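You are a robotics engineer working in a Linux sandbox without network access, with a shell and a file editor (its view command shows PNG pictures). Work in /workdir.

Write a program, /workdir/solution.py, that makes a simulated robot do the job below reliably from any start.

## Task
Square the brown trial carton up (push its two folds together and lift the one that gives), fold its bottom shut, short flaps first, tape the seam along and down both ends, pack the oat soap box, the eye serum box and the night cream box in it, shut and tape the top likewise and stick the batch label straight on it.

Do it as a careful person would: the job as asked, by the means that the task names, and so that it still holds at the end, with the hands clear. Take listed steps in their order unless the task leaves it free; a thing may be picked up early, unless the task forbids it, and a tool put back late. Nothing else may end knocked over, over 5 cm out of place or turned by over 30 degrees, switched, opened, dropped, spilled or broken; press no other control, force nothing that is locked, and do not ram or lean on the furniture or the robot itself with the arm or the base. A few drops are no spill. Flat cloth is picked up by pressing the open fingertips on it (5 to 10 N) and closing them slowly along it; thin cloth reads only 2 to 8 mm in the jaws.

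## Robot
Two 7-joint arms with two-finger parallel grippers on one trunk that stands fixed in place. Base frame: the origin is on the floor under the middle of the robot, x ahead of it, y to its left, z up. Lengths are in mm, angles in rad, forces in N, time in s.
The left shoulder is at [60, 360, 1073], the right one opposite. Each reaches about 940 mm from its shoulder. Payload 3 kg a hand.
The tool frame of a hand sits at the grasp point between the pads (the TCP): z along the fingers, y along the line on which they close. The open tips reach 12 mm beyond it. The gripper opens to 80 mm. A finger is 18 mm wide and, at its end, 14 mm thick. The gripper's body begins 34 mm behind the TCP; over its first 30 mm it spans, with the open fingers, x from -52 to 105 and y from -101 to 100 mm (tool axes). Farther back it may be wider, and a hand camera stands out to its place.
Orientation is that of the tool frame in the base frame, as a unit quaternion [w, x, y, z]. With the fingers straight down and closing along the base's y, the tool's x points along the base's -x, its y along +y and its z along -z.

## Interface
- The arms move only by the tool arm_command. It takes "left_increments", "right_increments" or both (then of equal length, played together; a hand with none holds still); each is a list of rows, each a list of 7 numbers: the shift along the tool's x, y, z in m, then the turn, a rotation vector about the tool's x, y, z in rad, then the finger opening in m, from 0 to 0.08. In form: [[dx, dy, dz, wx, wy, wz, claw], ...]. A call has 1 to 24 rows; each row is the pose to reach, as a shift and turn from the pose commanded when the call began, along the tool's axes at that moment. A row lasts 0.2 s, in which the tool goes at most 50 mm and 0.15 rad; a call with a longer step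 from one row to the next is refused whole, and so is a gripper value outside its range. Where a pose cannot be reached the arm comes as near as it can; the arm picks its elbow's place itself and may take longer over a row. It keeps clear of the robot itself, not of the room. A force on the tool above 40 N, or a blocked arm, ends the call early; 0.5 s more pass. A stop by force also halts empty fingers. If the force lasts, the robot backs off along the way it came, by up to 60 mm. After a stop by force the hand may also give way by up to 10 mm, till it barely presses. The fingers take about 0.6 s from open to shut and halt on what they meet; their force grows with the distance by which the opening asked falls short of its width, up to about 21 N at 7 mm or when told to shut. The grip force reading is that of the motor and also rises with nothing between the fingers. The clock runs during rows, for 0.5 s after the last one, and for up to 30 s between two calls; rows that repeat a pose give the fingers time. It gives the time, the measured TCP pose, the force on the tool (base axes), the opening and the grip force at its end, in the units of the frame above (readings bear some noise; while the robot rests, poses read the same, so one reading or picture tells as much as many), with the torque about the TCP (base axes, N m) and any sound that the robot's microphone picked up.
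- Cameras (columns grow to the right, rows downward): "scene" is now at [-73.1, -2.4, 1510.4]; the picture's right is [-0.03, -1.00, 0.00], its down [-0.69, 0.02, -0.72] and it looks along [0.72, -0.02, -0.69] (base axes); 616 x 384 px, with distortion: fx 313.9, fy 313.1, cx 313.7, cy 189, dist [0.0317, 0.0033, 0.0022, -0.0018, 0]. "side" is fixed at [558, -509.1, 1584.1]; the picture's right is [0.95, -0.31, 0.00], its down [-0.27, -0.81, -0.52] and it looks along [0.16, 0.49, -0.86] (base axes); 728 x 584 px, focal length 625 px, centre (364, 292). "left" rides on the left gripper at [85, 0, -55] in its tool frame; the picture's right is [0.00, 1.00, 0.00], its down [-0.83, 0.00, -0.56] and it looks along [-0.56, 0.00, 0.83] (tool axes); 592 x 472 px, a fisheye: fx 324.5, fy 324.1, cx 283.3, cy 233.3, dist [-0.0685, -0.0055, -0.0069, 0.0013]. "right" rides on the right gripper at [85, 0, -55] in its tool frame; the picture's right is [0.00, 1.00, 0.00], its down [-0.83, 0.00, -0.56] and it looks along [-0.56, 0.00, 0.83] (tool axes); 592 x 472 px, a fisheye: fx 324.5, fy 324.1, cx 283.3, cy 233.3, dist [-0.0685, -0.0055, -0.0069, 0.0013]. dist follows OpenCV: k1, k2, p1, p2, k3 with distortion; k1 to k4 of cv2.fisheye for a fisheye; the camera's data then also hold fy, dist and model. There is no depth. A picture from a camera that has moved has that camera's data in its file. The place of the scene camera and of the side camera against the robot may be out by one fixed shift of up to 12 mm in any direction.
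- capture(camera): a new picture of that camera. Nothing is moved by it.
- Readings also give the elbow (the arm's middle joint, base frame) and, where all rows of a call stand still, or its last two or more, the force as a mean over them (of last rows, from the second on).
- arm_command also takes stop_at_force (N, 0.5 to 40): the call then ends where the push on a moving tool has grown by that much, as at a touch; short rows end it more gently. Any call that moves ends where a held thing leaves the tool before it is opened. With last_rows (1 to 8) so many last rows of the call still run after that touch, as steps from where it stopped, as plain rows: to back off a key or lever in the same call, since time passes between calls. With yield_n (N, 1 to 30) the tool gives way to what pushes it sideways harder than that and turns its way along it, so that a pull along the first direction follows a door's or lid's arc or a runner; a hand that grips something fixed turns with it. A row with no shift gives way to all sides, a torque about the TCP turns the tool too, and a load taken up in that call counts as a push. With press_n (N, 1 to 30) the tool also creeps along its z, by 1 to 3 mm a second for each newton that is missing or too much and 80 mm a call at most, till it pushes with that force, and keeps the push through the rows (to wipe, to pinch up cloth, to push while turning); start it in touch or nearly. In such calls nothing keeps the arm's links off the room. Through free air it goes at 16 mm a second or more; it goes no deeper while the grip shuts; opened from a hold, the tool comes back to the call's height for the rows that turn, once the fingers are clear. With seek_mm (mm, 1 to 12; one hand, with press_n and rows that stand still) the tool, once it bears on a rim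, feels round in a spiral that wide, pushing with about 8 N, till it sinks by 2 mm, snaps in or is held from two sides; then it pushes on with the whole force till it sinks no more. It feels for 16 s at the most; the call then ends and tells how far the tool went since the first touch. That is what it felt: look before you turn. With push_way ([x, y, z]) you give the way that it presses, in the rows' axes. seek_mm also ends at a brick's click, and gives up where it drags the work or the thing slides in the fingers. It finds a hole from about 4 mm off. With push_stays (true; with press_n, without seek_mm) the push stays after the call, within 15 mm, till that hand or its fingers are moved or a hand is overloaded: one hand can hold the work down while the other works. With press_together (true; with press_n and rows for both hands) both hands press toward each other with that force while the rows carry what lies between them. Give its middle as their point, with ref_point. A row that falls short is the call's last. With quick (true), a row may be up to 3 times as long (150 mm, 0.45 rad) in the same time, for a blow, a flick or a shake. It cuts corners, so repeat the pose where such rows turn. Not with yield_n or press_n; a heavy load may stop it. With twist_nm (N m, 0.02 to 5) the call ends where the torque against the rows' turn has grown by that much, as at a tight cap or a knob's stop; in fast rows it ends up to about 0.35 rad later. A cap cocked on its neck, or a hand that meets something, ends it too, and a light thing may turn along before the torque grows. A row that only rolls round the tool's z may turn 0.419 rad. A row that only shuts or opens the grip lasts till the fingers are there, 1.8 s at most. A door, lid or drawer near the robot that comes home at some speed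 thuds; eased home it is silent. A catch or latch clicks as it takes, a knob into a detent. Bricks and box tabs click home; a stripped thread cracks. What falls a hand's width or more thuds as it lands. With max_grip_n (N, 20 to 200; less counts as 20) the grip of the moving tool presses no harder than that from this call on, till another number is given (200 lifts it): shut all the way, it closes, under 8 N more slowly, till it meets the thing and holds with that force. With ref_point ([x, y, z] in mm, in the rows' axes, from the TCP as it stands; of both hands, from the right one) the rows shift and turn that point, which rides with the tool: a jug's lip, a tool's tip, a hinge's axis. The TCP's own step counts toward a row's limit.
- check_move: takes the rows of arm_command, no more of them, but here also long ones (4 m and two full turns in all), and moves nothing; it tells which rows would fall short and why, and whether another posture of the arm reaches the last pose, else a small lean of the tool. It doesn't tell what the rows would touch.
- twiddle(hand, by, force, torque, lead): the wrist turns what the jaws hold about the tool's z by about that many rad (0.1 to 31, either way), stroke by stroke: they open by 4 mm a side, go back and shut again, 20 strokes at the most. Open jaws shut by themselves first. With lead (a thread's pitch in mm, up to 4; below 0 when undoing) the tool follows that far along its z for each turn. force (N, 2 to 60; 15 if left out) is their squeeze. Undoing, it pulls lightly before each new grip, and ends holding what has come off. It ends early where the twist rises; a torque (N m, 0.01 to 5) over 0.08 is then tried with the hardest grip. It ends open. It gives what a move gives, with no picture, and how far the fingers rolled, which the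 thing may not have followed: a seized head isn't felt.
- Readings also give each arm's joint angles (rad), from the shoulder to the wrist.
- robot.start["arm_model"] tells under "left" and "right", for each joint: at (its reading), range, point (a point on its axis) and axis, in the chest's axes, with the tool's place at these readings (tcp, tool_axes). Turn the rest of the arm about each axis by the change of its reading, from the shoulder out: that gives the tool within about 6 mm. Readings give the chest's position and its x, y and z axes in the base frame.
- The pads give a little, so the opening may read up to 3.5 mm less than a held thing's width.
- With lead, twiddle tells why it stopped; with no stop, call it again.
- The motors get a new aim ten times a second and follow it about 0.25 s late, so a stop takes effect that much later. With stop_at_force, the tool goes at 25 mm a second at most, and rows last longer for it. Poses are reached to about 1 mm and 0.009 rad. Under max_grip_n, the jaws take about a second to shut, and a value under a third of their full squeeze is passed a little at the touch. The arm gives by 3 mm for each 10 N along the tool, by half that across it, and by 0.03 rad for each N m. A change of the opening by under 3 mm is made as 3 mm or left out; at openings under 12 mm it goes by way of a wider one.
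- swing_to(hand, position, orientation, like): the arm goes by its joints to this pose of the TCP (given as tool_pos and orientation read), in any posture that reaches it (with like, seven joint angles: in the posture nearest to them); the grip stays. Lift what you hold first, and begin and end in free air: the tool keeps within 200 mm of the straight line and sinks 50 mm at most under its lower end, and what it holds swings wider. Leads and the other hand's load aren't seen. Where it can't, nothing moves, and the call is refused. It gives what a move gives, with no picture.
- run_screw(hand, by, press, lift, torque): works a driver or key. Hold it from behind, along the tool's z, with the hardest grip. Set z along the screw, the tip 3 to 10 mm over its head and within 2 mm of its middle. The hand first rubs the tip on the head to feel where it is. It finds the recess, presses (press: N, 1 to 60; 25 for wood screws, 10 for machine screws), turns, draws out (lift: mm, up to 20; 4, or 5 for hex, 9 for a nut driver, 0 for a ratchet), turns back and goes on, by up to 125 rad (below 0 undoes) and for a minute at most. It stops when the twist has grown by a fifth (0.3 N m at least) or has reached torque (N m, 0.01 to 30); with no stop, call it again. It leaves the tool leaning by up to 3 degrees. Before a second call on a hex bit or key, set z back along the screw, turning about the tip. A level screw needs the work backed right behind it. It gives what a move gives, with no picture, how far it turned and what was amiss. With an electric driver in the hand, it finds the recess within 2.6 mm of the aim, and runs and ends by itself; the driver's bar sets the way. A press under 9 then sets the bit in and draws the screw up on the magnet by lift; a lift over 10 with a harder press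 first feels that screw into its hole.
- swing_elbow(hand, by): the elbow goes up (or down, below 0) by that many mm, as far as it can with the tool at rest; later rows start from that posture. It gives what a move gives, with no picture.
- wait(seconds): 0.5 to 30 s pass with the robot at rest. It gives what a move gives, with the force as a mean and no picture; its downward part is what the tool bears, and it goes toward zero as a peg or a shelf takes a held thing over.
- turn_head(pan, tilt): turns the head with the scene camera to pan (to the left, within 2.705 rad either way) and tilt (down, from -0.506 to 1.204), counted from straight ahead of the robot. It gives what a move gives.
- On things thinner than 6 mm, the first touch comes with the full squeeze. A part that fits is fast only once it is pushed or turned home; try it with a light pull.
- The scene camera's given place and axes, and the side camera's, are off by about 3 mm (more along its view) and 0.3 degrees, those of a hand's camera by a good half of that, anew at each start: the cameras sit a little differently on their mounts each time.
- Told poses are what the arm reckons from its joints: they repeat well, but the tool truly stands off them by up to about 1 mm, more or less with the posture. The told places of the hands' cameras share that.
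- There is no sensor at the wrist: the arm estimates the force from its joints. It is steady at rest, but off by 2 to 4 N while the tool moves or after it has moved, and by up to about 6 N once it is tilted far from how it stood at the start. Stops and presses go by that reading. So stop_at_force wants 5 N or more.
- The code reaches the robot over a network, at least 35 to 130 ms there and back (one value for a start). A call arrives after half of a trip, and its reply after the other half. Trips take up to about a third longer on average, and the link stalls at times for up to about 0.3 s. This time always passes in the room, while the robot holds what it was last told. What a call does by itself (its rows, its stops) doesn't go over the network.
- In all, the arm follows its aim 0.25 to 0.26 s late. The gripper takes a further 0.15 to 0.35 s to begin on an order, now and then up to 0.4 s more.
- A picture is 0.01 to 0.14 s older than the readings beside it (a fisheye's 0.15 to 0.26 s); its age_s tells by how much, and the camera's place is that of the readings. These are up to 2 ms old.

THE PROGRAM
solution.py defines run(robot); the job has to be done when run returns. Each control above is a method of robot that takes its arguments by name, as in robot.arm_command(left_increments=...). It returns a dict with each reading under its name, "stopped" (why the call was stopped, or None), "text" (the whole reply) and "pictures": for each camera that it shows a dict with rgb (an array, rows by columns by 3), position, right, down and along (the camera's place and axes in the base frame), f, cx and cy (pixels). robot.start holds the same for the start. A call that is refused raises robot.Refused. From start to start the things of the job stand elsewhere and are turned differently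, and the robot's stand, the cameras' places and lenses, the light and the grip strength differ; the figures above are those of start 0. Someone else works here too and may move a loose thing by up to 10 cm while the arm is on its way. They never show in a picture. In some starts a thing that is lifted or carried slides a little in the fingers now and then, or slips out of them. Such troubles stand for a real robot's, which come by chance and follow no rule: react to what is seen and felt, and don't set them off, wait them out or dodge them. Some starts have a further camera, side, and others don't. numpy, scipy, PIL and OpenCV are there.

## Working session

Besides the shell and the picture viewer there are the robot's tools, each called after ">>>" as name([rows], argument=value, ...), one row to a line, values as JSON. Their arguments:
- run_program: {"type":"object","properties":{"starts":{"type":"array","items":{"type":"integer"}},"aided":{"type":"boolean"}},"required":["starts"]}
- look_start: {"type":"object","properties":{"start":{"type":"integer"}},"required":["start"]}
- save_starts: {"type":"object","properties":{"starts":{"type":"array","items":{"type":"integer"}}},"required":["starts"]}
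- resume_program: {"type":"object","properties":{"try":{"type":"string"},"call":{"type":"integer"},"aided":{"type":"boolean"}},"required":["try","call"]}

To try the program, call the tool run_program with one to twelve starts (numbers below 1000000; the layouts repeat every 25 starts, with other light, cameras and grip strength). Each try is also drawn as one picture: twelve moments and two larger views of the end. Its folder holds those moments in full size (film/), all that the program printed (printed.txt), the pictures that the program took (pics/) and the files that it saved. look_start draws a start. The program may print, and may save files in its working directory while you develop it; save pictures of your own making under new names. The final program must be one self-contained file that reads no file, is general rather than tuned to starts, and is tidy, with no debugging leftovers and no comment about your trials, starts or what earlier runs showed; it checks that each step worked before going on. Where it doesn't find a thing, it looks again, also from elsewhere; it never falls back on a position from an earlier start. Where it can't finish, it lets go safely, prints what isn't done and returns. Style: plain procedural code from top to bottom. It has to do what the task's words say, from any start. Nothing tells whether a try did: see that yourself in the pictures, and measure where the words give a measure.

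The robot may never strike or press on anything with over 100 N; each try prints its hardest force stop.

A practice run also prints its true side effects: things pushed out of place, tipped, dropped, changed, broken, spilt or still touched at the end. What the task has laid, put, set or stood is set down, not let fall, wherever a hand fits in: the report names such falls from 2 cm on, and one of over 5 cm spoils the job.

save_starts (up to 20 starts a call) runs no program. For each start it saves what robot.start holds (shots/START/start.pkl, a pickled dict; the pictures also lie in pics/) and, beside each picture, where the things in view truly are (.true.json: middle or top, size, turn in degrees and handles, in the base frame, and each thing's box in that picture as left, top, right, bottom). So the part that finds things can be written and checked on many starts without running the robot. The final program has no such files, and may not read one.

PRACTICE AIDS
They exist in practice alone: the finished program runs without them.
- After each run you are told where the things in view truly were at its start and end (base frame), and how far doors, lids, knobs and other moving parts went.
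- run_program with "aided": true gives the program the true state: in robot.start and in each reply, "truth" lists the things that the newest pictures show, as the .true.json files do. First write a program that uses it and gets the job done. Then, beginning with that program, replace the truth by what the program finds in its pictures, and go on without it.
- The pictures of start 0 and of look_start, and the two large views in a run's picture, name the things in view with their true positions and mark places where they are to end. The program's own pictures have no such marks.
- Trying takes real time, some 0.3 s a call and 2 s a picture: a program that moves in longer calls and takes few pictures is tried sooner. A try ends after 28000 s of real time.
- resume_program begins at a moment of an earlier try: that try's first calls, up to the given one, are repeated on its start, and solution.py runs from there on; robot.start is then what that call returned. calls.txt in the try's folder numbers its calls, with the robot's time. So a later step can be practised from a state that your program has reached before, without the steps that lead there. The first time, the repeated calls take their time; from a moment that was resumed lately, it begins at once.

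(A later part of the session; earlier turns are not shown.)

>>> run_program(starts=[743,744,745,746,747,748,749,750,751,752,753,754])

```text
start 743: the program ran to its end; ended at 1634 s after 724 calls; force stops 0; side effects: none; picture: runs/145_start743/film.png
truly, at the start (base frame, mm): oat soap box middle [668.0, -141.0, 745.0], turned 93.0 degrees; brown trial carton inside top [690.0, 255.0, 808.0], turned -90.0 degrees; eye serum box middle [698.0, -275.0, 747.0], turned -57.0 degrees; night cream box middle [583.0, -252.0, 750.0], turned 109.0 degrees; batch label middle [675.0, 465.0, 805.0], turned -90.0 degrees; label feeder middle [701.0, 465.0, 767.0], turned -90.0 degrees; brown trial carton left bottom flap middle [650.0, 290.0, 738.0], turned to 0.0 degrees (shut 90.0, open 0.0); brown trial carton front bottom flap middle [646.0, 255.0, 732.0], turned to 0.0 degrees (shut 90.0, open 0.0); brown trial carton left wall middle [735.0, 290.0, 738.0], turned to 2.0 degrees (shut 90.0, open 0.0); brown trial carton left top flap middle [820.0, 290.0, 738.0], turned to 0.0 degrees (shut 90.0, open 0.0); brown trial carton right bottom flap middle [650.0, 70.0, 734.0], turned to -0.0 degrees (shut 90.0, open 0.0); brown trial carton right wall middle [735.0, 70.0, 734.0], turned to 2.0 degrees (shut 90.0, open 0.0); brown trial carton back bottom flap middle [646.0, 105.0, 741.0], turned to 0.0 degrees (shut 90.0, open 0.0)
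truly, at the end (base frame, mm): brown trial carton middle [782.0, 0.0, 782.0], turned -91.0 degrees; oat soap box middle [673.0, 0.0, 748.0], turned -180.0 degrees; brown trial carton inside top [706.0, 1.0, 738.0], turned -91.0 degrees; eye serum box middle [684.0, 0.0, 786.0], turned 0.0 degrees; night cream box middle [749.0, 0.0, 754.0], turned 0.0 degrees; batch label middle [672.0, 2.0, 835.0], turned 179.0 degrees; label feeder middle [701.0, 465.0, 767.0], turned -90.0 degrees
truly, parts that move: brown trial carton left bottom flap turns from 90 (shut) to 0 (open) degrees: 0 at the start, 0 to 148.9 on the way, 89.7 at the end; brown trial carton front bottom flap turns from 90 (shut) to 0 (open) degrees: 0 at the start, -75.5 to 90.3 on the way, 90 at the end; brown trial carton left wall turns from 90 (shut) to 0 (open) degrees: 2 at the start, 2 to 135 on the way, 88.9 at the end; brown trial carton left top flap turns from 90 (shut) to 0 (open) degrees: 0 at the start, 0 to 150 on the way, 89.9 at the end; brown trial carton right bottom flap turns from 90 (shut) to 0 (open) degrees: -0 at the start, -0 to 153.7 on the way, 89.7 at the end; brown trial carton right wall turns from 90 (shut) to 0 (open) degrees: 2 at the start, 2 to 135 on the way, 88.9 at the end; brown trial carton back bottom flap turns from 90 (shut) to 0 (open) degrees: 0 at the start, -75.3 to 90.3 on the way, 90 at the end; brown trial carton back wall turns from 90 (shut) to 0 (open) degrees: 178 at the start, 45 to 178 on the way, 91.1 at the end
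The carton is packed, taped and labelled.

start 744: the program ran to its end; ended at 1586 s after 741 calls; force stops 0; side effects: tc label is still touched; picture: runs/145_start744/film.png
truly, at the start (base frame, mm): oat soap box middle [643.0, -246.0, 745.0], turned -155.0 degrees; brown trial carton inside top [683.0, 293.0, 808.0], turned -80.0 degrees; eye serum box middle [791.0, -21.0, 747.0], turned -38.0 degrees; night cream box middle [616.0, -84.0, 750.0], turned -18.0 degrees; batch label middle [679.0, 500.0, 805.0], turned -89.0 degrees; brown trial carton left bottom flap middle [637.0, 320.0, 738.0], turned to 0.0 degrees (shut 90.0, open 0.0); brown trial carton front bottom flap middle [639.0, 285.0, 732.0], turned to 0.0 degrees (shut 90.0, open 0.0); label feeder middle [705.0, 501.0, 767.0], turned -89.0 degrees; brown trial carton left wall middle [720.0, 335.0, 738.0], turned to 2.0 degrees (shut 90.0, open 0.0); brown trial carton right bottom flap middle [677.0, 104.0, 734.0], turned to -0.0 degrees (shut 90.0, open 0.0); brown trial carton back bottom flap middle [666.0, 137.0, 741.0], turned to 0.0 degrees (shut 90.0, open 0.0); brown trial carton left top flap middle [804.0, 351.0, 738.0], turned to 0.0 degrees (shut 90.0, open 0.0); brown trial carton front top flap middle [814.0, 317.0, 732.0], turned to 0.0 degrees (shut 90.0, open 0.0); brown trial carton back wall middle [754.0, 153.0, 741.0], turned to 178.0 degrees (shut 90.0, open 0.0)
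truly, at the end (base frame, mm): brown trial carton middle [782.0, 32.0, 782.0], turned -91.0 degrees; oat soap box middle [673.0, 33.0, 748.0], turned 0.0 degrees; eye serum box middle [685.0, 33.0, 786.0], turned 180.0 degrees; night cream box middle [751.0, 33.0, 753.0], turned -90.0 degrees; batch label middle [524.0, 437.0, 1027.0], turned -180.0 degrees; label feeder middle [705.0, 501.0, 767.0], turned -89.0 degrees
truly, parts that move: brown trial carton left bottom flap turns from 90 (shut) to 0 (open) degrees: 0 at the start, 0 to 152.1 on the way, 89.7 at the end; brown trial carton front bottom flap turns from 90 (shut) to 0 (open) degrees: 0 at the start, -76 to 90.3 on the way, 90 at the end; brown trial carton left wall turns from 90 (shut) to 0 (open) degrees: 2 at the start, 2 to 135 on the way, 88.7 at the end; brown trial carton right bottom flap turns from 90 (shut) to 0 (open) degrees: -0 at the start, -0 to 152.2 on the way, 89.7 at the end; brown trial carton back bottom flap turns from 90 (shut) to 0 (open) degrees: 0 at the start, -74.3 to 90.3 on the way, 90 at the end; brown trial carton left top flap turns from 90 (shut) to 0 (open) degrees: 0 at the start, 0 to 149 on the way, 90 at the end; brown trial carton front top flap turns from 90 (shut) to 0 (open) degrees: 0 at the start, -74.8 to 90.3 on the way, 90.3 at the end; brown trial carton back wall turns from 90 (shut) to 0 (open) degrees: 178 at the start, 45 to 178 on the way, 91.3 at the end
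Stopped: the batch label was not found. Not done: lay the label on, press the label down, put the tape gun back, take the hands clear.

start 745: the program ran to its end; ended at 1587 s after 726 calls; force stops 0; side effects: none; picture: runs/145_start745/film.png
truly, at the start (base frame, mm): brown trial carton middle [654.0, 301.0, 732.0], turned -81.0 degrees; oat soap box middle [682.0, -10.0, 745.0], turned -157.0 degrees; brown trial carton inside top [610.0, 294.0, 808.0], turned -81.0 degrees; eye serum box middle [864.0, -2.0, 747.0], turned -134.0 degrees; night cream box middle [713.0, -260.0, 750.0], turned -39.0 degrees; batch label middle [652.0, 507.0, 805.0], turned -88.0 degrees; label feeder middle [678.0, 508.0, 767.0], turned -88.0 degrees; brown trial carton left bottom flap middle [565.0, 323.0, 738.0], turned to 0.0 degrees (shut 90.0, open 0.0); brown trial carton left wall middle [649.0, 336.0, 738.0], turned to 2.0 degrees (shut 90.0, open 0.0); brown trial carton front bottom flap middle [567.0, 288.0, 732.0], turned to 0.0 degrees (shut 90.0, open 0.0); brown trial carton left top flap middle [733.0, 349.0, 738.0], turned to 0.0 degrees (shut 90.0, open 0.0); brown trial carton right bottom flap middle [598.0, 105.0, 734.0], turned to -0.0 degrees (shut 90.0, open 0.0); brown trial carton back bottom flap middle [589.0, 140.0, 741.0], turned to 0.0 degrees (shut 90.0, open 0.0); brown trial carton front top flap middle [742.0, 314.0, 732.0], turned to 0.0 degrees (shut 90.0, open 0.0); brown trial carton back wall middle [677.0, 153.0, 741.0], turned to 178.0 degrees (shut 90.0, open 0.0); blue tape gun middle [764.0, 669.0, 759.0], turned 10.0 degrees
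truly, at the end (base frame, mm): brown trial carton middle [784.0, 26.0, 782.0], turned -91.0 degrees; oat soap box middle [674.0, 25.0, 748.0], turned 1.0 degrees; brown trial carton inside top [707.0, 28.0, 738.0], turned -91.0 degrees; eye serum box middle [686.0, 26.0, 786.0], turned 0.0 degrees; night cream box middle [751.0, 26.0, 753.0], turned -90.0 degrees; batch label middle [674.0, 26.0, 835.0], turned 180.0 degrees; label feeder middle [678.0, 508.0, 767.0], turned -88.0 degrees
truly, parts that move: brown trial carton left bottom flap turns from 90 (shut) to 0 (open) degrees: 0 at the start, 0 to 150 on the way, 89.7 at the end; brown trial carton left wall turns from 90 (shut) to 0 (open) degrees: 2 at the start, 2 to 135 on the way, 89.2 at the end; brown trial carton front bottom flap turns from 90 (shut) to 0 (open) degrees: 0 at the start, -76.3 to 90.3 on the way, 90 at the end; brown trial carton left top flap turns from 90 (shut) to 0 (open) degrees: 0 at the start, 0 to 151.3 on the way, 90 at the end; brown trial carton right bottom flap turns from 90 (shut) to 0 (open) degrees: -0 at the start, -0 to 153.9 on the way, 89.7 at the end; brown trial carton back bottom flap turns from 90 (shut) to 0 (open) degrees: 0 at the start, -75 to 90.3 on the way, 90 at the end; brown trial carton front top flap turns from 90 (shut) to 0 (open) degrees: 0 at the start, -75.6 to 90.3 on the way, 90.3 at the end; brown trial carton back wall turns from 90 (shut) to 0 (open) degrees: 178 at the start, 45 to 178 on the way, 90.8 at the end
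The carton is packed, taped and labelled.

start 746: the program ran to its end; ended at 1487 s after 660 calls; force stops 0; side effects: none; picture: runs/145_start746/film.png
truly, at the start (base frame, mm): brown trial carton middle [735.0, 105.0, 732.0], turned -90.0 degrees; oat soap box middle [614.0, -282.0, 745.0], turned 171.0 degrees; brown trial carton inside top [690.0, 105.0, 808.0], turned -90.0 degrees; eye serum box middle [643.0, -421.0, 747.0], turned 178.0 degrees; night cream box middle [766.0, -235.0, 750.0], turned 35.0 degrees; batch label middle [675.0, 315.0, 805.0], turned -90.0 degrees; label feeder middle [701.0, 315.0, 767.0], turned -90.0 degrees; brown trial carton left bottom flap middle [650.0, 140.0, 738.0], turned to 0.0 degrees (shut 90.0, open 0.0); brown trial carton front bottom flap middle [646.0, 105.0, 732.0], turned to 0.0 degrees (shut 90.0, open 0.0); brown trial carton left wall middle [735.0, 140.0, 738.0], turned to 2.0 degrees (shut 90.0, open 0.0); blue tape gun middle [764.0, 469.0, 759.0], turned 10.0 degrees; brown trial carton left top flap middle [820.0, 140.0, 738.0], turned to 0.0 degrees (shut 90.0, open 0.0); brown trial carton back bottom flap middle [646.0, -45.0, 741.0], turned to 0.0 degrees (shut 90.0, open 0.0); brown trial carton front top flap middle [824.0, 105.0, 732.0], turned to 0.0 degrees (shut 90.0, open 0.0); brown trial carton back wall middle [735.0, -45.0, 741.0], turned to 178.0 degrees (shut 90.0, open 0.0)
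truly, at the end (base frame, mm): brown trial carton middle [783.0, -22.0, 782.0], turned -92.0 degrees; oat soap box middle [673.0, -22.0, 748.0], turned 0.0 degrees; brown trial carton inside top [706.0, -19.0, 738.0], turned -92.0 degrees; eye serum box middle [686.0, -21.0, 786.0], turned 0.0 degrees; night cream box middle [751.0, -22.0, 753.0], turned 0.0 degrees; batch label middle [673.0, -17.0, 835.0], turned 179.0 degrees; label feeder middle [701.0, 315.0, 767.0], turned -90.0 degrees; blue tape gun middle [762.0, 476.0, 759.0], turned 11.0 degrees
truly, parts that move: brown trial carton left bottom flap turns from 90 (shut) to 0 (open) degrees: 0 at the start, 0 to 149.6 on the way, 89.7 at the end; brown trial carton front bottom flap turns from 90 (shut) to 0 (open) degrees: 0 at the start, -76.5 to 90.3 on the way, 90 at the end; brown trial carton left wall turns from 90 (shut) to 0 (open) degrees: 2 at the start, 2 to 135 on the way, 87.9 at the end; brown trial carton left top flap turns from 90 (shut) to 0 (open) degrees: 0 at the start, 0 to 149.6 on the way, 90 at the end; brown trial carton back bottom flap turns from 90 (shut) to 0 (open) degrees: 0 at the start, -74.4 to 90.3 on the way, 90 at the end; brown trial carton front top flap turns from 90 (shut) to 0 (open) degrees: 0 at the start, -74.9 to 90.3 on the way, 90.3 at the end; brown trial carton back wall turns from 90 (shut) to 0 (open) degrees: 178 at the start, 45 to 178 on the way, 92.1 at the end; brown trial carton right top flap turns from 90 (shut) to 0 (open) degrees: -0 at the start, -0 to 152 on the way, 90 at the end
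The carton is packed, taped and labelled.

start 747: the program ran to its end; ended at 1587 s after 683 calls; force stops 0; side effects: none; picture: runs/145_start747/film.png
truly, at the start (base frame, mm): brown trial carton middle [715.0, 129.0, 732.0], turned -94.0 degrees; oat soap box middle [690.0, -330.0, 745.0], turned -150.0 degrees; brown trial carton inside top [671.0, 132.0, 808.0], turned -94.0 degrees; eye serum box middle [912.0, -115.0, 747.0], turned -17.0 degrees; night cream box middle [750.0, -194.0, 750.0], turned -76.0 degrees; batch label middle [759.0, 347.0, 805.0], turned -81.0 degrees; brown trial carton left bottom flap middle [633.0, 170.0, 738.0], turned to 0.0 degrees (shut 90.0, open 0.0); label feeder middle [785.0, 351.0, 767.0], turned -81.0 degrees; brown trial carton front bottom flap middle [627.0, 136.0, 732.0], turned to 0.0 degrees (shut 90.0, open 0.0); brown trial carton left wall middle [718.0, 164.0, 738.0], turned to 2.0 degrees (shut 90.0, open 0.0); brown trial carton right bottom flap middle [618.0, -49.0, 734.0], turned to -0.0 degrees (shut 90.0, open 0.0); brown trial carton left top flap middle [803.0, 158.0, 738.0], turned to 0.0 degrees (shut 90.0, open 0.0); brown trial carton right wall middle [702.0, -56.0, 734.0], turned to 2.0 degrees (shut 90.0, open 0.0); brown trial carton back bottom flap middle [616.0, -14.0, 741.0], turned to 0.0 degrees (shut 90.0, open 0.0); brown trial carton back wall middle [705.0, -20.0, 741.0], turned to 178.0 degrees (shut 90.0, open 0.0); brown trial carton front top flap middle [804.0, 123.0, 732.0], turned to 0.0 degrees (shut 90.0, open 0.0)
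truly, at the end (base frame, mm): brown trial carton middle [784.0, 1.0, 782.0], turned -91.0 degrees; oat soap box middle [675.0, 1.0, 748.0], turned 0.0 degrees; brown trial carton inside top [707.0, 3.0, 738.0], turned -91.0 degrees; eye serum box middle [685.0, 1.0, 786.0], turned -180.0 degrees; night cream box middle [753.0, 1.0, 754.0], turned -90.0 degrees; batch label middle [674.0, 6.0, 835.0], turned 179.0 degrees; label feeder middle [784.0, 351.0, 767.0], turned -81.0 degrees
truly, parts that move: brown trial carton left bottom flap turns from 90 (shut) to 0 (open) degrees: 0 at the start, 0 to 149.9 on the way, 89.7 at the end; brown trial carton front bottom flap turns from 90 (shut) to 0 (open) degrees: 0 at the start, -76.1 to 90.3 on the way, 90 at the end; brown trial carton left wall turns from 90 (shut) to 0 (open) degrees: 2 at the start, 2 to 135 on the way, 88.6 at the end; brown trial carton right bottom flap turns from 90 (shut) to 0 (open) degrees: -0 at the start, -0 to 153.8 on the way, 89.7 at the end; brown trial carton left top flap turns from 90 (shut) to 0 (open) degrees: 0 at the start, 0 to 151.8 on the way, 89.9 at the end; brown trial carton right wall turns from 90 (shut) to 0 (open) degrees: 2 at the start, 2 to 135 on the way, 88.6 at the end; brown trial carton back bottom flap turns from 90 (shut) to 0 (open) degrees: 0 at the start, -75 to 90.3 on the way, 90 at the end; brown trial carton back wall turns from 90 (shut) to 0 (open) degrees: 178 at the start, 45 to 178 on the way, 91.4 at the end
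The carton is packed, taped and labelled.

start 748: the program ran to its end; ended at 1551 s after 657 calls; force stops 0; side effects: none; picture: runs/145_start748/film.png
truly, at the start (base frame, mm): oat soap box middle [726.0, -355.0, 745.0], turned -102.0 degrees; brown trial carton inside top [666.0, 158.0, 808.0], turned -80.0 degrees; eye serum box middle [716.0, -160.0, 747.0], turned 171.0 degrees; night cream box middle [784.0, -244.0, 750.0], turned 94.0 degrees; batch label middle [638.0, 360.0, 805.0], turned -89.0 degrees; brown trial carton right bottom flap middle [659.0, -32.0, 734.0], turned to -0.0 degrees (shut 90.0, open 0.0); brown trial carton back bottom flap middle [649.0, 2.0, 741.0], turned to 0.0 degrees (shut 90.0, open 0.0); label feeder middle [664.0, 361.0, 767.0], turned -89.0 degrees; brown trial carton left bottom flap middle [620.0, 185.0, 738.0], turned to 0.0 degrees (shut 90.0, open 0.0); brown trial carton right wall middle [742.0, -17.0, 734.0], turned to 2.0 degrees (shut 90.0, open 0.0); brown trial carton back wall middle [736.0, 18.0, 741.0], turned to 178.0 degrees (shut 90.0, open 0.0); brown trial carton front bottom flap middle [622.0, 150.0, 732.0], turned to 0.0 degrees (shut 90.0, open 0.0); brown trial carton left wall middle [704.0, 200.0, 738.0], turned to 2.0 degrees (shut 90.0, open 0.0); brown trial carton right top flap middle [826.0, -2.0, 734.0], turned to -0.0 degrees (shut 90.0, open 0.0); brown trial carton back top flap middle [824.0, 34.0, 741.0], turned to 0.0 degrees (shut 90.0, open 0.0); brown trial carton left top flap middle [787.0, 215.0, 738.0], turned to 0.0 degrees (shut 90.0, open 0.0)
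truly, at the end (base frame, mm): brown trial carton middle [783.0, -1.0, 782.0], turned -91.0 degrees; oat soap box middle [676.0, -1.0, 748.0], turned 1.0 degrees; brown trial carton inside top [707.0, 0.0, 738.0], turned -91.0 degrees; eye serum box middle [686.0, -1.0, 786.0], turned 0.0 degrees; night cream box middle [751.0, -1.0, 753.0], turned 0.0 degrees; batch label middle [675.0, 0.0, 835.0], turned 180.0 degrees; label feeder middle [664.0, 361.0, 767.0], turned -89.0 degrees; blue tape gun middle [761.0, 527.0, 759.0], turned 10.0 degrees
truly, parts that move: brown trial carton right bottom flap turns from 90 (shut) to 0 (open) degrees: -0 at the start, -0 to 150.8 on the way, 89.7 at the end; brown trial carton back bottom flap turns from 90 (shut) to 0 (open) degrees: 0 at the start, -75.7 to 90.3 on the way, 90 at the end; brown trial carton left bottom flap turns from 90 (shut) to 0 (open) degrees: 0 at the start, 0 to 151.6 on the way, 89.7 at the end; brown trial carton right wall turns from 90 (shut) to 0 (open) degrees: 2 at the start, 2 to 135 on the way, 89.2 at the end; brown trial carton back wall turns from 90 (shut) to 0 (open) degrees: 178 at the start, 45 to 178 on the way, 90.8 at the end; brown trial carton front bottom flap turns from 90 (shut) to 0 (open) degrees: 0 at the start, -75.6 to 90.3 on the way, 90 at the end; brown trial carton left wall turns from 90 (shut) to 0 (open) degrees: 2 at the start, 2 to 135 on the way, 89.2 at the end; brown trial carton right top flap turns from 90 (shut) to 0 (open) degrees: -0 at the start, -0 to 152.3 on the way, 89.9 at the end
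The carton is packed, taped and labelled.

start 749: the program ran to its end; ended at 1505 s after 664 calls; force stops 0; side effects: none; picture: runs/145_start749/film.png
truly, at the start (base frame, mm): brown trial carton middle [713.0, 156.0, 732.0], turned -98.0 degrees; oat soap box middle [733.0, -326.0, 745.0], turned -107.0 degrees; brown trial carton inside top [669.0, 162.0, 808.0], turned -98.0 degrees; eye serum box middle [913.0, -180.0, 747.0], turned -142.0 degrees; night cream box middle [626.0, -127.0, 750.0], turned -83.0 degrees; batch label middle [665.0, 403.0, 805.0], turned -101.0 degrees; brown trial carton left bottom flap middle [634.0, 203.0, 738.0], turned to 0.0 degrees (shut 90.0, open 0.0); brown trial carton front bottom flap middle [625.0, 168.0, 732.0], turned to 0.0 degrees (shut 90.0, open 0.0); label feeder middle [690.0, 398.0, 767.0], turned -101.0 degrees; brown trial carton right bottom flap middle [604.0, -15.0, 734.0], turned to -0.0 degrees (shut 90.0, open 0.0); brown trial carton back bottom flap middle [605.0, 20.0, 741.0], turned to 0.0 degrees (shut 90.0, open 0.0); brown trial carton left wall middle [718.0, 191.0, 738.0], turned to 2.0 degrees (shut 90.0, open 0.0); brown trial carton back wall middle [693.0, 8.0, 741.0], turned to 178.0 degrees (shut 90.0, open 0.0); brown trial carton back top flap middle [781.0, -4.0, 741.0], turned to 0.0 degrees (shut 90.0, open 0.0)
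truly, at the end (base frame, mm): brown trial carton middle [784.0, -1.0, 782.0], turned -91.0 degrees; oat soap box middle [677.0, 0.0, 748.0], turned 0.0 degrees; brown trial carton inside top [708.0, 1.0, 738.0], turned -91.0 degrees; eye serum box middle [688.0, 0.0, 786.0], turned 0.0 degrees; night cream box middle [751.0, 0.0, 753.0], turned 180.0 degrees; batch label middle [674.0, 0.0, 835.0], turned 179.0 degrees; label feeder middle [690.0, 398.0, 767.0], turned -101.0 degrees; blue tape gun middle [762.0, 578.0, 759.0], turned 10.0 degrees
truly, parts that move: brown trial carton left bottom flap turns from 90 (shut) to 0 (open) degrees: 0 at the start, 0 to 149.5 on the way, 89.7 at the end; brown trial carton front bottom flap turns from 90 (shut) to 0 (open) degrees: 0 at the start, -75.3 to 90.4 on the way, 90 at the end; brown trial carton right bottom flap turns from 90 (shut) to 0 (open) degrees: -0 at the start, -0 to 154.9 on the way, 89.7 at the end; brown trial carton back bottom flap turns from 90 (shut) to 0 (open) degrees: 0 at the start, -74.8 to 90.4 on the way, 90 at the end; brown trial carton left wall turns from 90 (shut) to 0 (open) degrees: 2 at the start, 2 to 135 on the way, 89 at the end; brown trial carton back wall turns from 90 (shut) to 0 (open) degrees: 178 at the start, 45 to 178 on the way, 91 at the end; brown trial carton back top flap turns from 90 (shut) to 0 (open) degrees: 0 at the start, -75.7 to 90.3 on the way, 90.2 at the end; brown trial carton right top flap turns from 90 (shut) to 0 (open) degrees: -0 at the start, -0 to 150.8 on the way, 89.9 at the end
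The carton is packed, taped and labelled.

start 750: the program ran to its end; ended at 1571 s after 672 calls; force stops 0; side effects: none; picture: runs/145_start750/film.png
truly, at the start (base frame, mm): brown trial carton middle [735.0, 105.0, 732.0], turned -90.0 degrees; oat soap box middle [609.0, -346.0, 745.0], turned 164.0 degrees; brown trial carton inside top [690.0, 105.0, 808.0], turned -90.0 degrees; eye serum box middle [826.0, -206.0, 747.0], turned -142.0 degrees; night cream box middle [751.0, -374.0, 750.0], turned -60.0 degrees; batch label middle [675.0, 315.0, 805.0], turned -90.0 degrees; label feeder middle [701.0, 315.0, 767.0], turned -90.0 degrees; brown trial carton left bottom flap middle [650.0, 140.0, 738.0], turned to 0.0 degrees (shut 90.0, open 0.0); brown trial carton front bottom flap middle [646.0, 105.0, 732.0], turned to 0.0 degrees (shut 90.0, open 0.0); brown trial carton left wall middle [735.0, 140.0, 738.0], turned to 2.0 degrees (shut 90.0, open 0.0); brown trial carton left top flap middle [820.0, 140.0, 738.0], turned to 0.0 degrees (shut 90.0, open 0.0); brown trial carton right bottom flap middle [650.0, -80.0, 734.0], turned to -0.0 degrees (shut 90.0, open 0.0); brown trial carton front top flap middle [824.0, 105.0, 732.0], turned to 0.0 degrees (shut 90.0, open 0.0); brown trial carton back bottom flap middle [646.0, -45.0, 741.0], turned to 0.0 degrees (shut 90.0, open 0.0); brown trial carton back wall middle [735.0, -45.0, 741.0], turned to 178.0 degrees (shut 90.0, open 0.0); blue tape gun middle [764.0, 469.0, 759.0], turned 10.0 degrees
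truly, at the end (base frame, mm): brown trial carton middle [783.0, -31.0, 782.0], turned -91.0 degrees; oat soap box middle [674.0, -32.0, 748.0], turned 0.0 degrees; brown trial carton inside top [707.0, -30.0, 738.0], turned -91.0 degrees; eye serum box middle [686.0, -30.0, 786.0], turned 0.0 degrees; night cream box middle [751.0, -31.0, 754.0], turned -90.0 degrees; batch label middle [675.0, -28.0, 835.0], turned 179.0 degrees; label feeder middle [701.0, 315.0, 767.0], turned -90.0 degrees; blue tape gun middle [762.0, 477.0, 759.0], turned 11.0 degrees
truly, parts that move: brown trial carton left bottom flap turns from 90 (shut) to 0 (open) degrees: 0 at the start, 0 to 149.8 on the way, 89.7 at the end; brown trial carton front bottom flap turns from 90 (shut) to 0 (open) degrees: 0 at the start, -76.2 to 90.4 on the way, 90 at the end; brown trial carton left wall turns from 90 (shut) to 0 (open) degrees: 2 at the start, 2 to 135 on the way, 88.9 at the end; brown trial carton left top flap turns from 90 (shut) to 0 (open) degrees: 0 at the start, 0 to 149.8 on the way, 89.9 at the end; brown trial carton right bottom flap turns from 90 (shut) to 0 (open) degrees: -0 at the start, -0 to 155.6 on the way, 89.7 at the end; brown trial carton front top flap turns from 90 (shut) to 0 (open) degrees: 0 at the start, -74.8 to 90.3 on the way, 90.2 at the end; brown trial carton back bottom flap turns from 90 (shut) to 0 (open) degrees: 0 at the start, -74.8 to 90.4 on the way, 90 at the end; brown trial carton back wall turns from 90 (shut) to 0 (open) degrees: 178 at the start, 45 to 178 on the way, 91.1 at the end
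The carton is packed, taped and labelled.

start 751: the program ran to its end; ended at 1542 s after 667 calls; force stops 0; side effects: none; picture: runs/145_start751/film.png
truly, at the start (base frame, mm): brown trial carton middle [677.0, 213.0, 732.0], turned -71.0 degrees; oat soap box middle [753.0, -102.0, 745.0], turned 145.0 degrees; brown trial carton inside top [635.0, 199.0, 808.0], turned -71.0 degrees; eye serum box middle [587.0, -90.0, 747.0], turned -91.0 degrees; night cream box middle [623.0, -197.0, 750.0], turned 135.0 degrees; batch label middle [651.0, 448.0, 805.0], turned -82.0 degrees; label feeder middle [677.0, 452.0, 767.0], turned -82.0 degrees; brown trial carton back bottom flap middle [641.0, 43.0, 741.0], turned to 0.0 degrees (shut 90.0, open 0.0); brown trial carton left bottom flap middle [585.0, 220.0, 738.0], turned to 0.0 degrees (shut 90.0, open 0.0); brown trial carton left wall middle [666.0, 247.0, 738.0], turned to 2.0 degrees (shut 90.0, open 0.0); brown trial carton front bottom flap middle [593.0, 185.0, 732.0], turned to 0.0 degrees (shut 90.0, open 0.0); brown trial carton back wall middle [725.0, 71.0, 741.0], turned to 178.0 degrees (shut 90.0, open 0.0); brown trial carton left top flap middle [746.0, 274.0, 738.0], turned to 0.0 degrees (shut 90.0, open 0.0); brown trial carton front top flap middle [761.0, 242.0, 732.0], turned to 0.0 degrees (shut 90.0, open 0.0); brown trial carton back top flap middle [809.0, 100.0, 741.0], turned to 0.0 degrees (shut 90.0, open 0.0); blue tape gun middle [764.0, 619.0, 759.0], turned 10.0 degrees
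truly, at the end (base frame, mm): brown trial carton middle [783.0, -1.0, 782.0], turned -92.0 degrees; oat soap box middle [677.0, 1.0, 748.0], turned -180.0 degrees; eye serum box middle [686.0, 0.0, 786.0], turned 0.0 degrees; night cream box middle [750.0, 0.0, 754.0], turned 90.0 degrees; batch label middle [674.0, 2.0, 835.0], turned -180.0 degrees; label feeder middle [677.0, 452.0, 767.0], turned -82.0 degrees
truly, parts that move: brown trial carton back bottom flap turns from 90 (shut) to 0 (open) degrees: 0 at the start, -75 to 90.3 on the way, 90 at the end; brown trial carton left bottom flap turns from 90 (shut) to 0 (open) degrees: 0 at the start, 0 to 150.3 on the way, 89.7 at the end; brown trial carton left wall turns from 90 (shut) to 0 (open) degrees: 2 at the start, 2 to 135 on the way, 88.4 at the end; brown trial carton front bottom flap turns from 90 (shut) to 0 (open) degrees: 0 at the start, -75.7 to 90.3 on the way, 90 at the end; brown trial carton back wall turns from 90 (shut) to 0 (open) degrees: 178 at the start, 45 to 178 on the way, 91.6 at the end; brown trial carton left top flap turns from 90 (shut) to 0 (open) degrees: 0 at the start, 0 to 148.9 on the way, 89.9 at the end; brown trial carton front top flap turns from 90 (shut) to 0 (open) degrees: 0 at the start, -74.5 to 90.3 on the way, 90.2 at the end; brown trial carton back top flap turns from 90 (shut) to 0 (open) degrees: 0 at the start, -75.2 to 90.3 on the way, 90.2 at the end
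The carton is packed, taped and labelled.

start 752: the program ran to its end; ended at 1514 s after 674 calls; force stops 0; side effects: none; picture: runs/145_start752/film.png
truly, at the start (base frame, mm): brown trial carton middle [735.0, 105.0, 732.0], turned -90.0 degrees; oat soap box middle [617.0, -418.0, 745.0], turned -3.0 degrees; brown trial carton inside top [690.0, 105.0, 808.0], turned -90.0 degrees; eye serum box middle [833.0, -316.0, 747.0], turned 118.0 degrees; night cream box middle [730.0, -294.0, 750.0], turned 59.0 degrees; batch label middle [675.0, 315.0, 805.0], turned -90.0 degrees; brown trial carton right bottom flap middle [650.0, -80.0, 734.0], turned to -0.0 degrees (shut 90.0, open 0.0); brown trial carton right wall middle [735.0, -80.0, 734.0], turned to 2.0 degrees (shut 90.0, open 0.0); brown trial carton back bottom flap middle [646.0, -45.0, 741.0], turned to 0.0 degrees (shut 90.0, open 0.0); brown trial carton back wall middle [735.0, -45.0, 741.0], turned to 178.0 degrees (shut 90.0, open 0.0); brown trial carton left bottom flap middle [650.0, 140.0, 738.0], turned to 0.0 degrees (shut 90.0, open 0.0); label feeder middle [701.0, 315.0, 767.0], turned -90.0 degrees; brown trial carton front bottom flap middle [646.0, 105.0, 732.0], turned to 0.0 degrees (shut 90.0, open 0.0); brown trial carton back top flap middle [824.0, -45.0, 741.0], turned to 0.0 degrees (shut 90.0, open 0.0); brown trial carton left wall middle [735.0, 140.0, 738.0], turned to 2.0 degrees (shut 90.0, open 0.0); brown trial carton left top flap middle [820.0, 140.0, 738.0], turned to 0.0 degrees (shut 90.0, open 0.0)
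truly, at the end (base frame, mm): brown trial carton middle [783.0, -52.0, 782.0], turned -91.0 degrees; oat soap box middle [675.0, -54.0, 748.0], turned -180.0 degrees; brown trial carton inside top [707.0, -51.0, 738.0], turned -91.0 degrees; eye serum box middle [687.0, -53.0, 786.0], turned -179.0 degrees; night cream box middle [750.0, -52.0, 753.0], turned 1.0 degrees; batch label middle [675.0, -50.0, 835.0], turned 180.0 degrees; label feeder middle [701.0, 315.0, 767.0], turned -90.0 degrees; blue tape gun middle [763.0, 475.0, 759.0], turned 11.0 degrees; brown trial carton right top flap middle [705.0, -126.0, 829.0], turned to 91.0 degrees (shut 90.0, open 0.0); brown trial carton right wall middle [705.0, -164.0, 782.0], turned to 89.2 degrees (shut 90.0, open 0.0)
truly, parts that move: brown trial carton right bottom flap turns from 90 (shut) to 0 (open) degrees: -0 at the start, -0 to 152.5 on the way, 89.7 at the end; brown trial carton right wall turns from 90 (shut) to 0 (open) degrees: 2 at the start, 2 to 135 on the way, 89.2 at the end; brown trial carton back bottom flap turns from 90 (shut) to 0 (open) degrees: 0 at the start, -74.6 to 90.3 on the way, 90 at the end; brown trial carton back wall turns from 90 (shut) to 0 (open) degrees: 178 at the start, 45 to 178 on the way, 90.8 at the end; brown trial carton left bottom flap turns from 90 (shut) to 0 (open) degrees: 0 at the start, 0 to 150.9 on the way, 89.7 at the end; brown trial carton front bottom flap turns from 90 (shut) to 0 (open) degrees: 0 at the start, -76.2 to 90.3 on the way, 90 at the end; brown trial carton back top flap turns from 90 (shut) to 0 (open) degrees: 0 at the start, -76.2 to 90.4 on the way, 90.2 at the end; brown trial carton left wall turns from 90 (shut) to 0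 (open) degrees: 2 at the start, 2 to 135 on the way, 89.2 at the end
The carton is packed, taped and labelled.

start 753: the program ran to its end; ended at 1478 s after 665 calls; force stops 0; side effects: none; picture: runs/145_start753/film.png
truly, at the start (base frame, mm): oat soap box middle [664.0, -316.0, 745.0], turned 43.0 degrees; brown trial carton inside top [677.0, 139.0, 808.0], turned -88.0 degrees; eye serum box middle [795.0, -206.0, 747.0], turned 50.0 degrees; night cream box middle [770.0, -316.0, 750.0], turned -54.0 degrees; batch label middle [725.0, 349.0, 805.0], turned -87.0 degrees; brown trial carton left bottom flap middle [636.0, 173.0, 738.0], turned to 0.0 degrees (shut 90.0, open 0.0); label feeder middle [751.0, 350.0, 767.0], turned -87.0 degrees; brown trial carton left wall middle [721.0, 175.0, 738.0], turned to 2.0 degrees (shut 90.0, open 0.0); brown trial carton front bottom flap middle [633.0, 138.0, 732.0], turned to 0.0 degrees (shut 90.0, open 0.0); brown trial carton left top flap middle [806.0, 178.0, 738.0], turned to 0.0 degrees (shut 90.0, open 0.0); brown trial carton front top flap middle [810.0, 143.0, 732.0], turned to 0.0 degrees (shut 90.0, open 0.0); brown trial carton back bottom flap middle [637.0, -12.0, 741.0], turned to 0.0 degrees (shut 90.0, open 0.0); brown trial carton right bottom flap middle [642.0, -47.0, 734.0], turned to -0.0 degrees (shut 90.0, open 0.0); brown trial carton back wall middle [726.0, -10.0, 741.0], turned to 178.0 degrees (shut 90.0, open 0.0); brown trial carton back top flap middle [815.0, -7.0, 741.0], turned to 0.0 degrees (shut 90.0, open 0.0); brown trial carton right wall middle [727.0, -45.0, 734.0], turned to 2.0 degrees (shut 90.0, open 0.0)
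truly, at the end (base frame, mm): brown trial carton middle [784.0, 0.0, 782.0], turned -91.0 degrees; oat soap box middle [677.0, 0.0, 748.0], turned -180.0 degrees; brown trial carton inside top [707.0, 1.0, 738.0], turned -91.0 degrees; eye serum box middle [688.0, 0.0, 786.0], turned -180.0 degrees; night cream box middle [751.0, 1.0, 753.0], turned -90.0 degrees; batch label middle [675.0, 5.0, 835.0], turned 179.0 degrees; label feeder middle [751.0, 350.0, 767.0], turned -87.0 degrees
truly, parts that move: brown trial carton left bottom flap turns from 90 (shut) to 0 (open) degrees: 0 at the start, 0 to 150 on the way, 89.7 at the end; brown trial carton left wall turns from 90 (shut) to 0 (open) degrees: 2 at the start, 2 to 135 on the way, 88.8 at the end; brown trial carton front bottom flap turns from 90 (shut) to 0 (open) degrees: 0 at the start, -76.2 to 90.3 on the way, 90 at the end; brown trial carton left top flap turns from 90 (shut) to 0 (open) degrees: 0 at the start, 0 to 153 on the way, 89.9 at the end; brown trial carton front top flap turns from 90 (shut) to 0 (open) degrees: 0 at the start, -73.8 to 90.3 on the way, 90.2 at the end; brown trial carton back bottom flap turns from 90 (shut) to 0 (open) degrees: 0 at the start, -74.7 to 90.3 on the way, 90 at the end; brown trial carton right bottom flap turns from 90 (shut) to 0 (open) degrees: -0 at the start, -0 to 153.3 on the way, 89.7 at the end; brown trial carton back wall turns from 90 (shut) to 0 (open) degrees: 178 at the start, 45 to 178 on the way, 91.2 at the end
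The carton is packed, taped and labelled.

start 754: the program ran to its end; ended at 1505 s after 662 calls; force stops 0; side effects: none; picture: runs/145_start754/film.png
truly, at the start (base frame, mm): oat soap box middle [752.0, -197.0, 745.0], turned 66.0 degrees; brown trial carton inside top [661.0, 310.0, 808.0], turned -104.0 degrees; eye serum box middle [802.0, -38.0, 747.0], turned 96.0 degrees; night cream box middle [671.0, -23.0, 750.0], turned 63.0 degrees; batch label middle [696.0, 505.0, 805.0], turned -94.0 degrees; brown trial carton left bottom flap middle [630.0, 354.0, 738.0], turned to 0.0 degrees (shut 90.0, open 0.0); brown trial carton front bottom flap middle [618.0, 321.0, 732.0], turned to 0.0 degrees (shut 90.0, open 0.0); brown trial carton right wall middle [659.0, 120.0, 734.0], turned to 2.0 degrees (shut 90.0, open 0.0); brown trial carton right bottom flap middle [577.0, 140.0, 734.0], turned to -0.0 degrees (shut 90.0, open 0.0); brown trial carton right top flap middle [742.0, 99.0, 734.0], turned to -0.0 degrees (shut 90.0, open 0.0); brown trial carton back wall middle [668.0, 154.0, 741.0], turned to 178.0 degrees (shut 90.0, open 0.0); brown trial carton back bottom flap middle [582.0, 175.0, 741.0], turned to 0.0 degrees (shut 90.0, open 0.0); brown trial carton back top flap middle [754.0, 132.0, 741.0], turned to 0.0 degrees (shut 90.0, open 0.0); brown trial carton left wall middle [713.0, 333.0, 738.0], turned to 2.0 degrees (shut 90.0, open 0.0); label feeder middle [722.0, 504.0, 767.0], turned -94.0 degrees; brown trial carton left top flap middle [795.0, 313.0, 738.0], turned to 0.0 degrees (shut 90.0, open 0.0)
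truly, at the end (base frame, mm): brown trial carton middle [783.0, 33.0, 782.0], turned -91.0 degrees; oat soap box middle [675.0, 34.0, 748.0], turned 179.0 degrees; brown trial carton inside top [706.0, 35.0, 738.0], turned -91.0 degrees; eye serum box middle [687.0, 34.0, 786.0], turned 180.0 degrees; night cream box middle [752.0, 34.0, 753.0], turned 0.0 degrees; batch label middle [673.0, 37.0, 835.0], turned 179.0 degrees; label feeder middle [722.0, 504.0, 767.0], turned -94.0 degrees
truly, parts that move: brown trial carton left bottom flap turns from 90 (shut) to 0 (open) degrees: 0 at the start, 0 to 150.2 on the way, 89.7 at the end; brown trial carton front bottom flap turns from 90 (shut) to 0 (open) degrees: 0 at the start, -75.9 to 90.3 on the way, 90 at the end; brown trial carton right wall turns from 90 (shut) to 0 (open) degrees: 2 at the start, 2 to 135 on the way, 88.7 at the end; brown trial carton right bottom flap turns from 90 (shut) to 0 (open) degrees: -0 at the start, -0 to 152.6 on the way, 89.7 at the end; brown trial carton right top flap turns from 90 (shut) to 0 (open) degrees: -0 at the start, -0 to 153.3 on the way, 89.9 at the end; brown trial carton back wall turns from 90 (shut) to 0 (open) degrees: 178 at the start, 45 to 178 on the way, 91.3 at the end; brown trial carton back bottom flap turns from 90 (shut) to 0 (open) degrees: 0 at the start, -75 to 90.3 on the way, 90 at the end; brown trial carton back top flap turns from 90 (shut) to 0 (open) degrees: 0 at the start, -74.5 to 90.3 on the way, 90.2 at the end
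The carton is packed, taped and labelled.
```

```bash
cd /workdir/src; cat g_label.py; ls ../runs/145_start744/pics | sort -n | tail -40 | tr '\n' ' '; awk 'NR>=620' ../runs/145_start744/calls.txt | awk '{printf "%s:%s:%s ", $1,$2,substr($4,1,4)}'
```

```text
# ---------------------------------------------------------------- the label

def pointing(p, way, pitch):
    """The pose that has the pads one above the other, sloping down by pitch toward an azimuth.

    The fingers come in slantwise from the left, since the wrist cannot bend straight ahead.
    """
    return p, axes(heading(way) * cos(pitch) - UP * sin(pitch), heading(way - 90)) @ turned(Y, 28)


def at_feeder(back, up):
    """A pose of the left hand, given from the free end of the label on the feeder."""
    p, yaw = S["label"]
    return pointing(p - (53 + back) * heading(yaw) + up * UP, yaw, 35)


def take_label():
    """Pinches the label's free end and peels it off the feeder."""
    S["label"] = locate_label(look_from("left", level(find_label()[0], 1050))) or S["label"]
    rest("left")
    travel("left", at_feeder(40, 60), 930, claw=24, turn=0.1)
    follow({"left": [at_feeder(25, 10)]}, step=15)
    follow({"left": [at_feeder(10, 6), at_feeder(0, 1)]}, step=4)
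    attempt({"left": [at_feeder(0, 15)]}, claw=0)
    S["held"]["left"] = "label"
    show("shut", "left")  #DEV
    follow({"left": [at_feeder(2, 18), at_feeder(6, 24), at_feeder(11, 48), at_feeder(16, 78)]}, step=4)
    follow({"left": [at_feeder(16, 150)]}, step=12)


def put_label_back():
    travel("left", at_feeder(-60, 130), 975, step=25, turn=0.08)
    follow({"left": [at_feeder(-60, 100), at_feeder(-25, 75), at_feeder(0, 26)]}, step=8)
    move("left", claw=24)
    S["held"]["left"] = None
    follow({"left": [at_feeder(40, 40), at_feeder(40, 130)]}, step=8)


def label_in_hand():
    """By what angle the label hangs askew in the left hand and how far aside it is held; None if it does not show."""
    p, yaw = S["aim"]["left"][0], S["carton"][1]
    down = -heading(yaw) * cos(55) - UP * sin(55)
    picture = look_from("right", p + 60 * down + 260 * np.cross(heading(yaw + 90), down), yaw + 180, 21)
    print(true("batch label"), p)  #DEV
    view = chart(picture, p + 58 * down, heading(yaw + 90), down, (70, 34), 1.0)
    rows = [(24 + k, (cells[0] + cells[-1]) / 2 - 70)
            for k, cells in enumerate(map(np.flatnonzero, tinted(view, "white")))
            if len(cells) and 68 < cells[-1] - cells[0] < 86]
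    if len(rows) < 40:
        return None
    slope, aside = np.polyfit(*zip(*rows), 1)
    print("    label in hand", len(rows), np.degrees(np.arctan(slope)), aside)  #DEV
    return np.degrees(np.arctan(slope)), aside


def dab(along, across, top, tilt=0.0):
    """Presses the right fingertips on the top of the carton."""
    p, r = by_tip(on_carton(along, across, top + 9 * sin(tilt)), facing(S["carton"][1] + 180, tilt))
    move("right", p + 12 * UP, r, step=20)
    need(feel("right", p - 8 * UP, 7), "the top of the carton was not met")


def lay_label(top):
    """Rolls the label down on the near long flap, from its hanging end on, and holds it there while letting go."""
    def at(lift, up=0.0, askew=0.0, aside=0.0):
        p = on_carton(-29 + 76 * cos(lift), LABEL_OUT - aside, top + 25 + 76 * sin(lift) + up)
        p, r = pointing(p, S["carton"][1] + 180, 45)
        return p, r @ turned(Y, -askew)
    if not S["held"]["left"]:
        take_label()
    find_carton(top - 1.5, SHUT)
    rest("right")
    travel("left", at(53, 30), 975, step=25, turn=0.08)
    pause(1.5)
    hanging = label_in_hand()
    if hanging is None:
        S["held"]["left"] = None
    need(hanging, "the label is not in the hand")
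    follow({"left": [at(53, 30, *hanging), at(53, 0, *hanging)]}, step=6)
    follow({"left": [at(lift, 0, *hanging) for lift in range(52, -1, -4)]}, step=4)
    show("laid", "left")  #DEV
    travel("right", by_tip(on_carton(-75, LABEL_OUT, top + 40), facing(S["carton"][1] + 180, 25)), 930, claw=36)
    dab(-38, LABEL_OUT, top, 25)
    shift("right", -7 * UP, step=4)
    move("left", claw=12)
    S["held"]["left"] = None
    follow({"left": [drawn_back(S["aim"]["left"], 35)]}, step=3)
    follow({"left": [drawn_back(S["aim"]["left"], 100)]})
    show("away"); peek("away", "scene"); print(true("batch label"))  #DEV
    shift("right", 60 * UP, step=20)
    rest("left")


def label_on_carton(top):
    """The label's place along and across the seam, and the angle between its length and the seam."""
    find_carton(top - 1.5, SHUT)
    middle, yaw = S["carton"]
    found = label_in(chart(snapshot("right"), level(middle, top), X, Y, (95, 130), 1.0), yaw + 180)
    need(found, "the label does not lie flat on the carton")
    return *((found[0] - middle) @ turned(UP, yaw))[:2], wrap(found[1] - yaw, 180)


def press_label(top):
    """Presses the label down from end to end."""
    place_in_the_open(top - 1.5)
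    along, across, _ = label_on_carton(top)
    travel("right", by_tip(on_carton(along - 46, across, top + 30), facing(S["carton"][1] + 180)), 930, claw=30)
    for more in range(-46, 47, 23):
        dab(along + more, across, top)
        shift("right", 12 * UP)
    along, across, askew = label_on_carton(top)
    print("    label", along, across, askew)  #DEV
    need(abs(askew) < 5 and abs(across) < 44 and abs(along) < 50, "the label does not lie straight on the carton")
718_left.json 718_left.png 721_left.json 721_left.png 731_left.json 731_left.png 734_scene.json 734_scene.png 737_left.json 737_left.png 740_left.json 740_left.png 743_left.json 743_left.png 746_left.json 746_left.png 756_left.json 756_left.png 759_scene.json 759_scene.png 762_left.json 762_left.png 765_left.json 765_left.png 768_left.json 768_left.png 771_left.json 771_left.png 781_left.json 781_left.png 784_scene.json 784_scene.png 787_left.json 787_left.png 790_left.json 790_left.png 793_left.json 793_left.png 796_left.json 796_left.png 620:1426.7:arm_ 621:1430.9:arm_ 622:1432.6:arm_ 623:1434.4:arm_ 624:1435.5:wait 625:1435.5:capt 626:1441.0:arm_ 627:1442.9:arm_ 628:1443.6:swin 629:1449.3:arm_ 630:1450.5:arm_ 631:1452.5:wait 632:1456.7:arm_ 633:1457.7:wait 634:1457.8:capt 635:1458.8:arm_ 636:1460.5:arm_ 637:1461.3:arm_ 638:1463.2:arm_ 639:1467.3:arm_ 640:1468.4:swin 641:1469.1:swin 642:1471.8:arm_ 643:1472.9:wait 644:1473.0:capt 645:1475.8:arm_ 646:1476.6:swin 647:1476.6:capt 648:1479.4:arm_ 649:1480.4:wait 650:1480.5:capt 651:1482.3:arm_ 652:1483.3:wait 653:1483.4:capt 654:1486.0:arm_ 655:1487.0:wait 656:1487.2:capt 657:1488.9:arm_ 658:1490.0:wait 659:1490.0:capt 660:1490.9:arm_ 661:1492.6:arm_ 662:1493.4:arm_ 663:1495.1:arm_ 664:1496.9:arm_ 665:1497.7:swin 666:1498.4:swin 667:1501.1:arm_ 668:1502.2:wait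 669:1502.2:capt 670:1505.0:arm_ 671:1505.8:swin 672:1505.8:capt 673:1508.6:arm_ 674:1509.7:wait 675:1509.7:capt 676:1511.5:arm_ 677:1512.6:wait 678:1512.7:capt 679:1515.2:arm_ 680:1516.3:wait 681:1516.4:capt 682:1518.2:arm_ 683:1519.2:wait 684:1519.3:capt 685:1520.0:arm_ 686:1521.8:arm_ 687:1522.5:arm_ 688:1524.3:arm_ 689:1526.1:arm_ 690:1526.8:swin 691:1527.6:swin 692:1530.2:arm_ 693:1531.2:wait 694:1531.3:capt 695:1534.1:arm_ 696:1534.8:swin 697:1534.9:capt 698:1537.6:arm_ 699:1538.7:wait 700:1538.7:capt 701:1540.5:arm_ 702:1541.6:wait 703:1541.7:capt 704:1544.4:arm_ 705:1545.5:wait 706:1545.5:capt 707:1547.3:arm_ 708:1548.4:wait 709:1548.4:capt 710:1549.2:arm_ 711:1551.0:arm_ 712:1551.8:arm_ 713:1553.5:arm_ 714:1555.3:arm_ 715:1556.0:swin 716:1556.8:swin 717:1559.5:arm_ 718:1560.6:wait 719:1560.6:capt 720:1563.4:arm_ 721:1564.2:swin 722:1564.2:capt 723:1567.0:arm_ 724:1568.0:wait 725:1568.1:capt 726:1569.9:arm_ 727:1570.9:wait 728:1571.0:capt 729:1573.7:arm_ 730:1574.8:wait 731:1574.8:capt 732:1576.6:arm_ 733:1577.7:wait 734:1577.7:capt 735:1578.5:arm_ 736:1580.3:arm_ 737:1581.0:arm_ 738:1582.8:arm_ 739:1584.6:arm_ 740:1585.3:swin 741:1586.1:swin 
```

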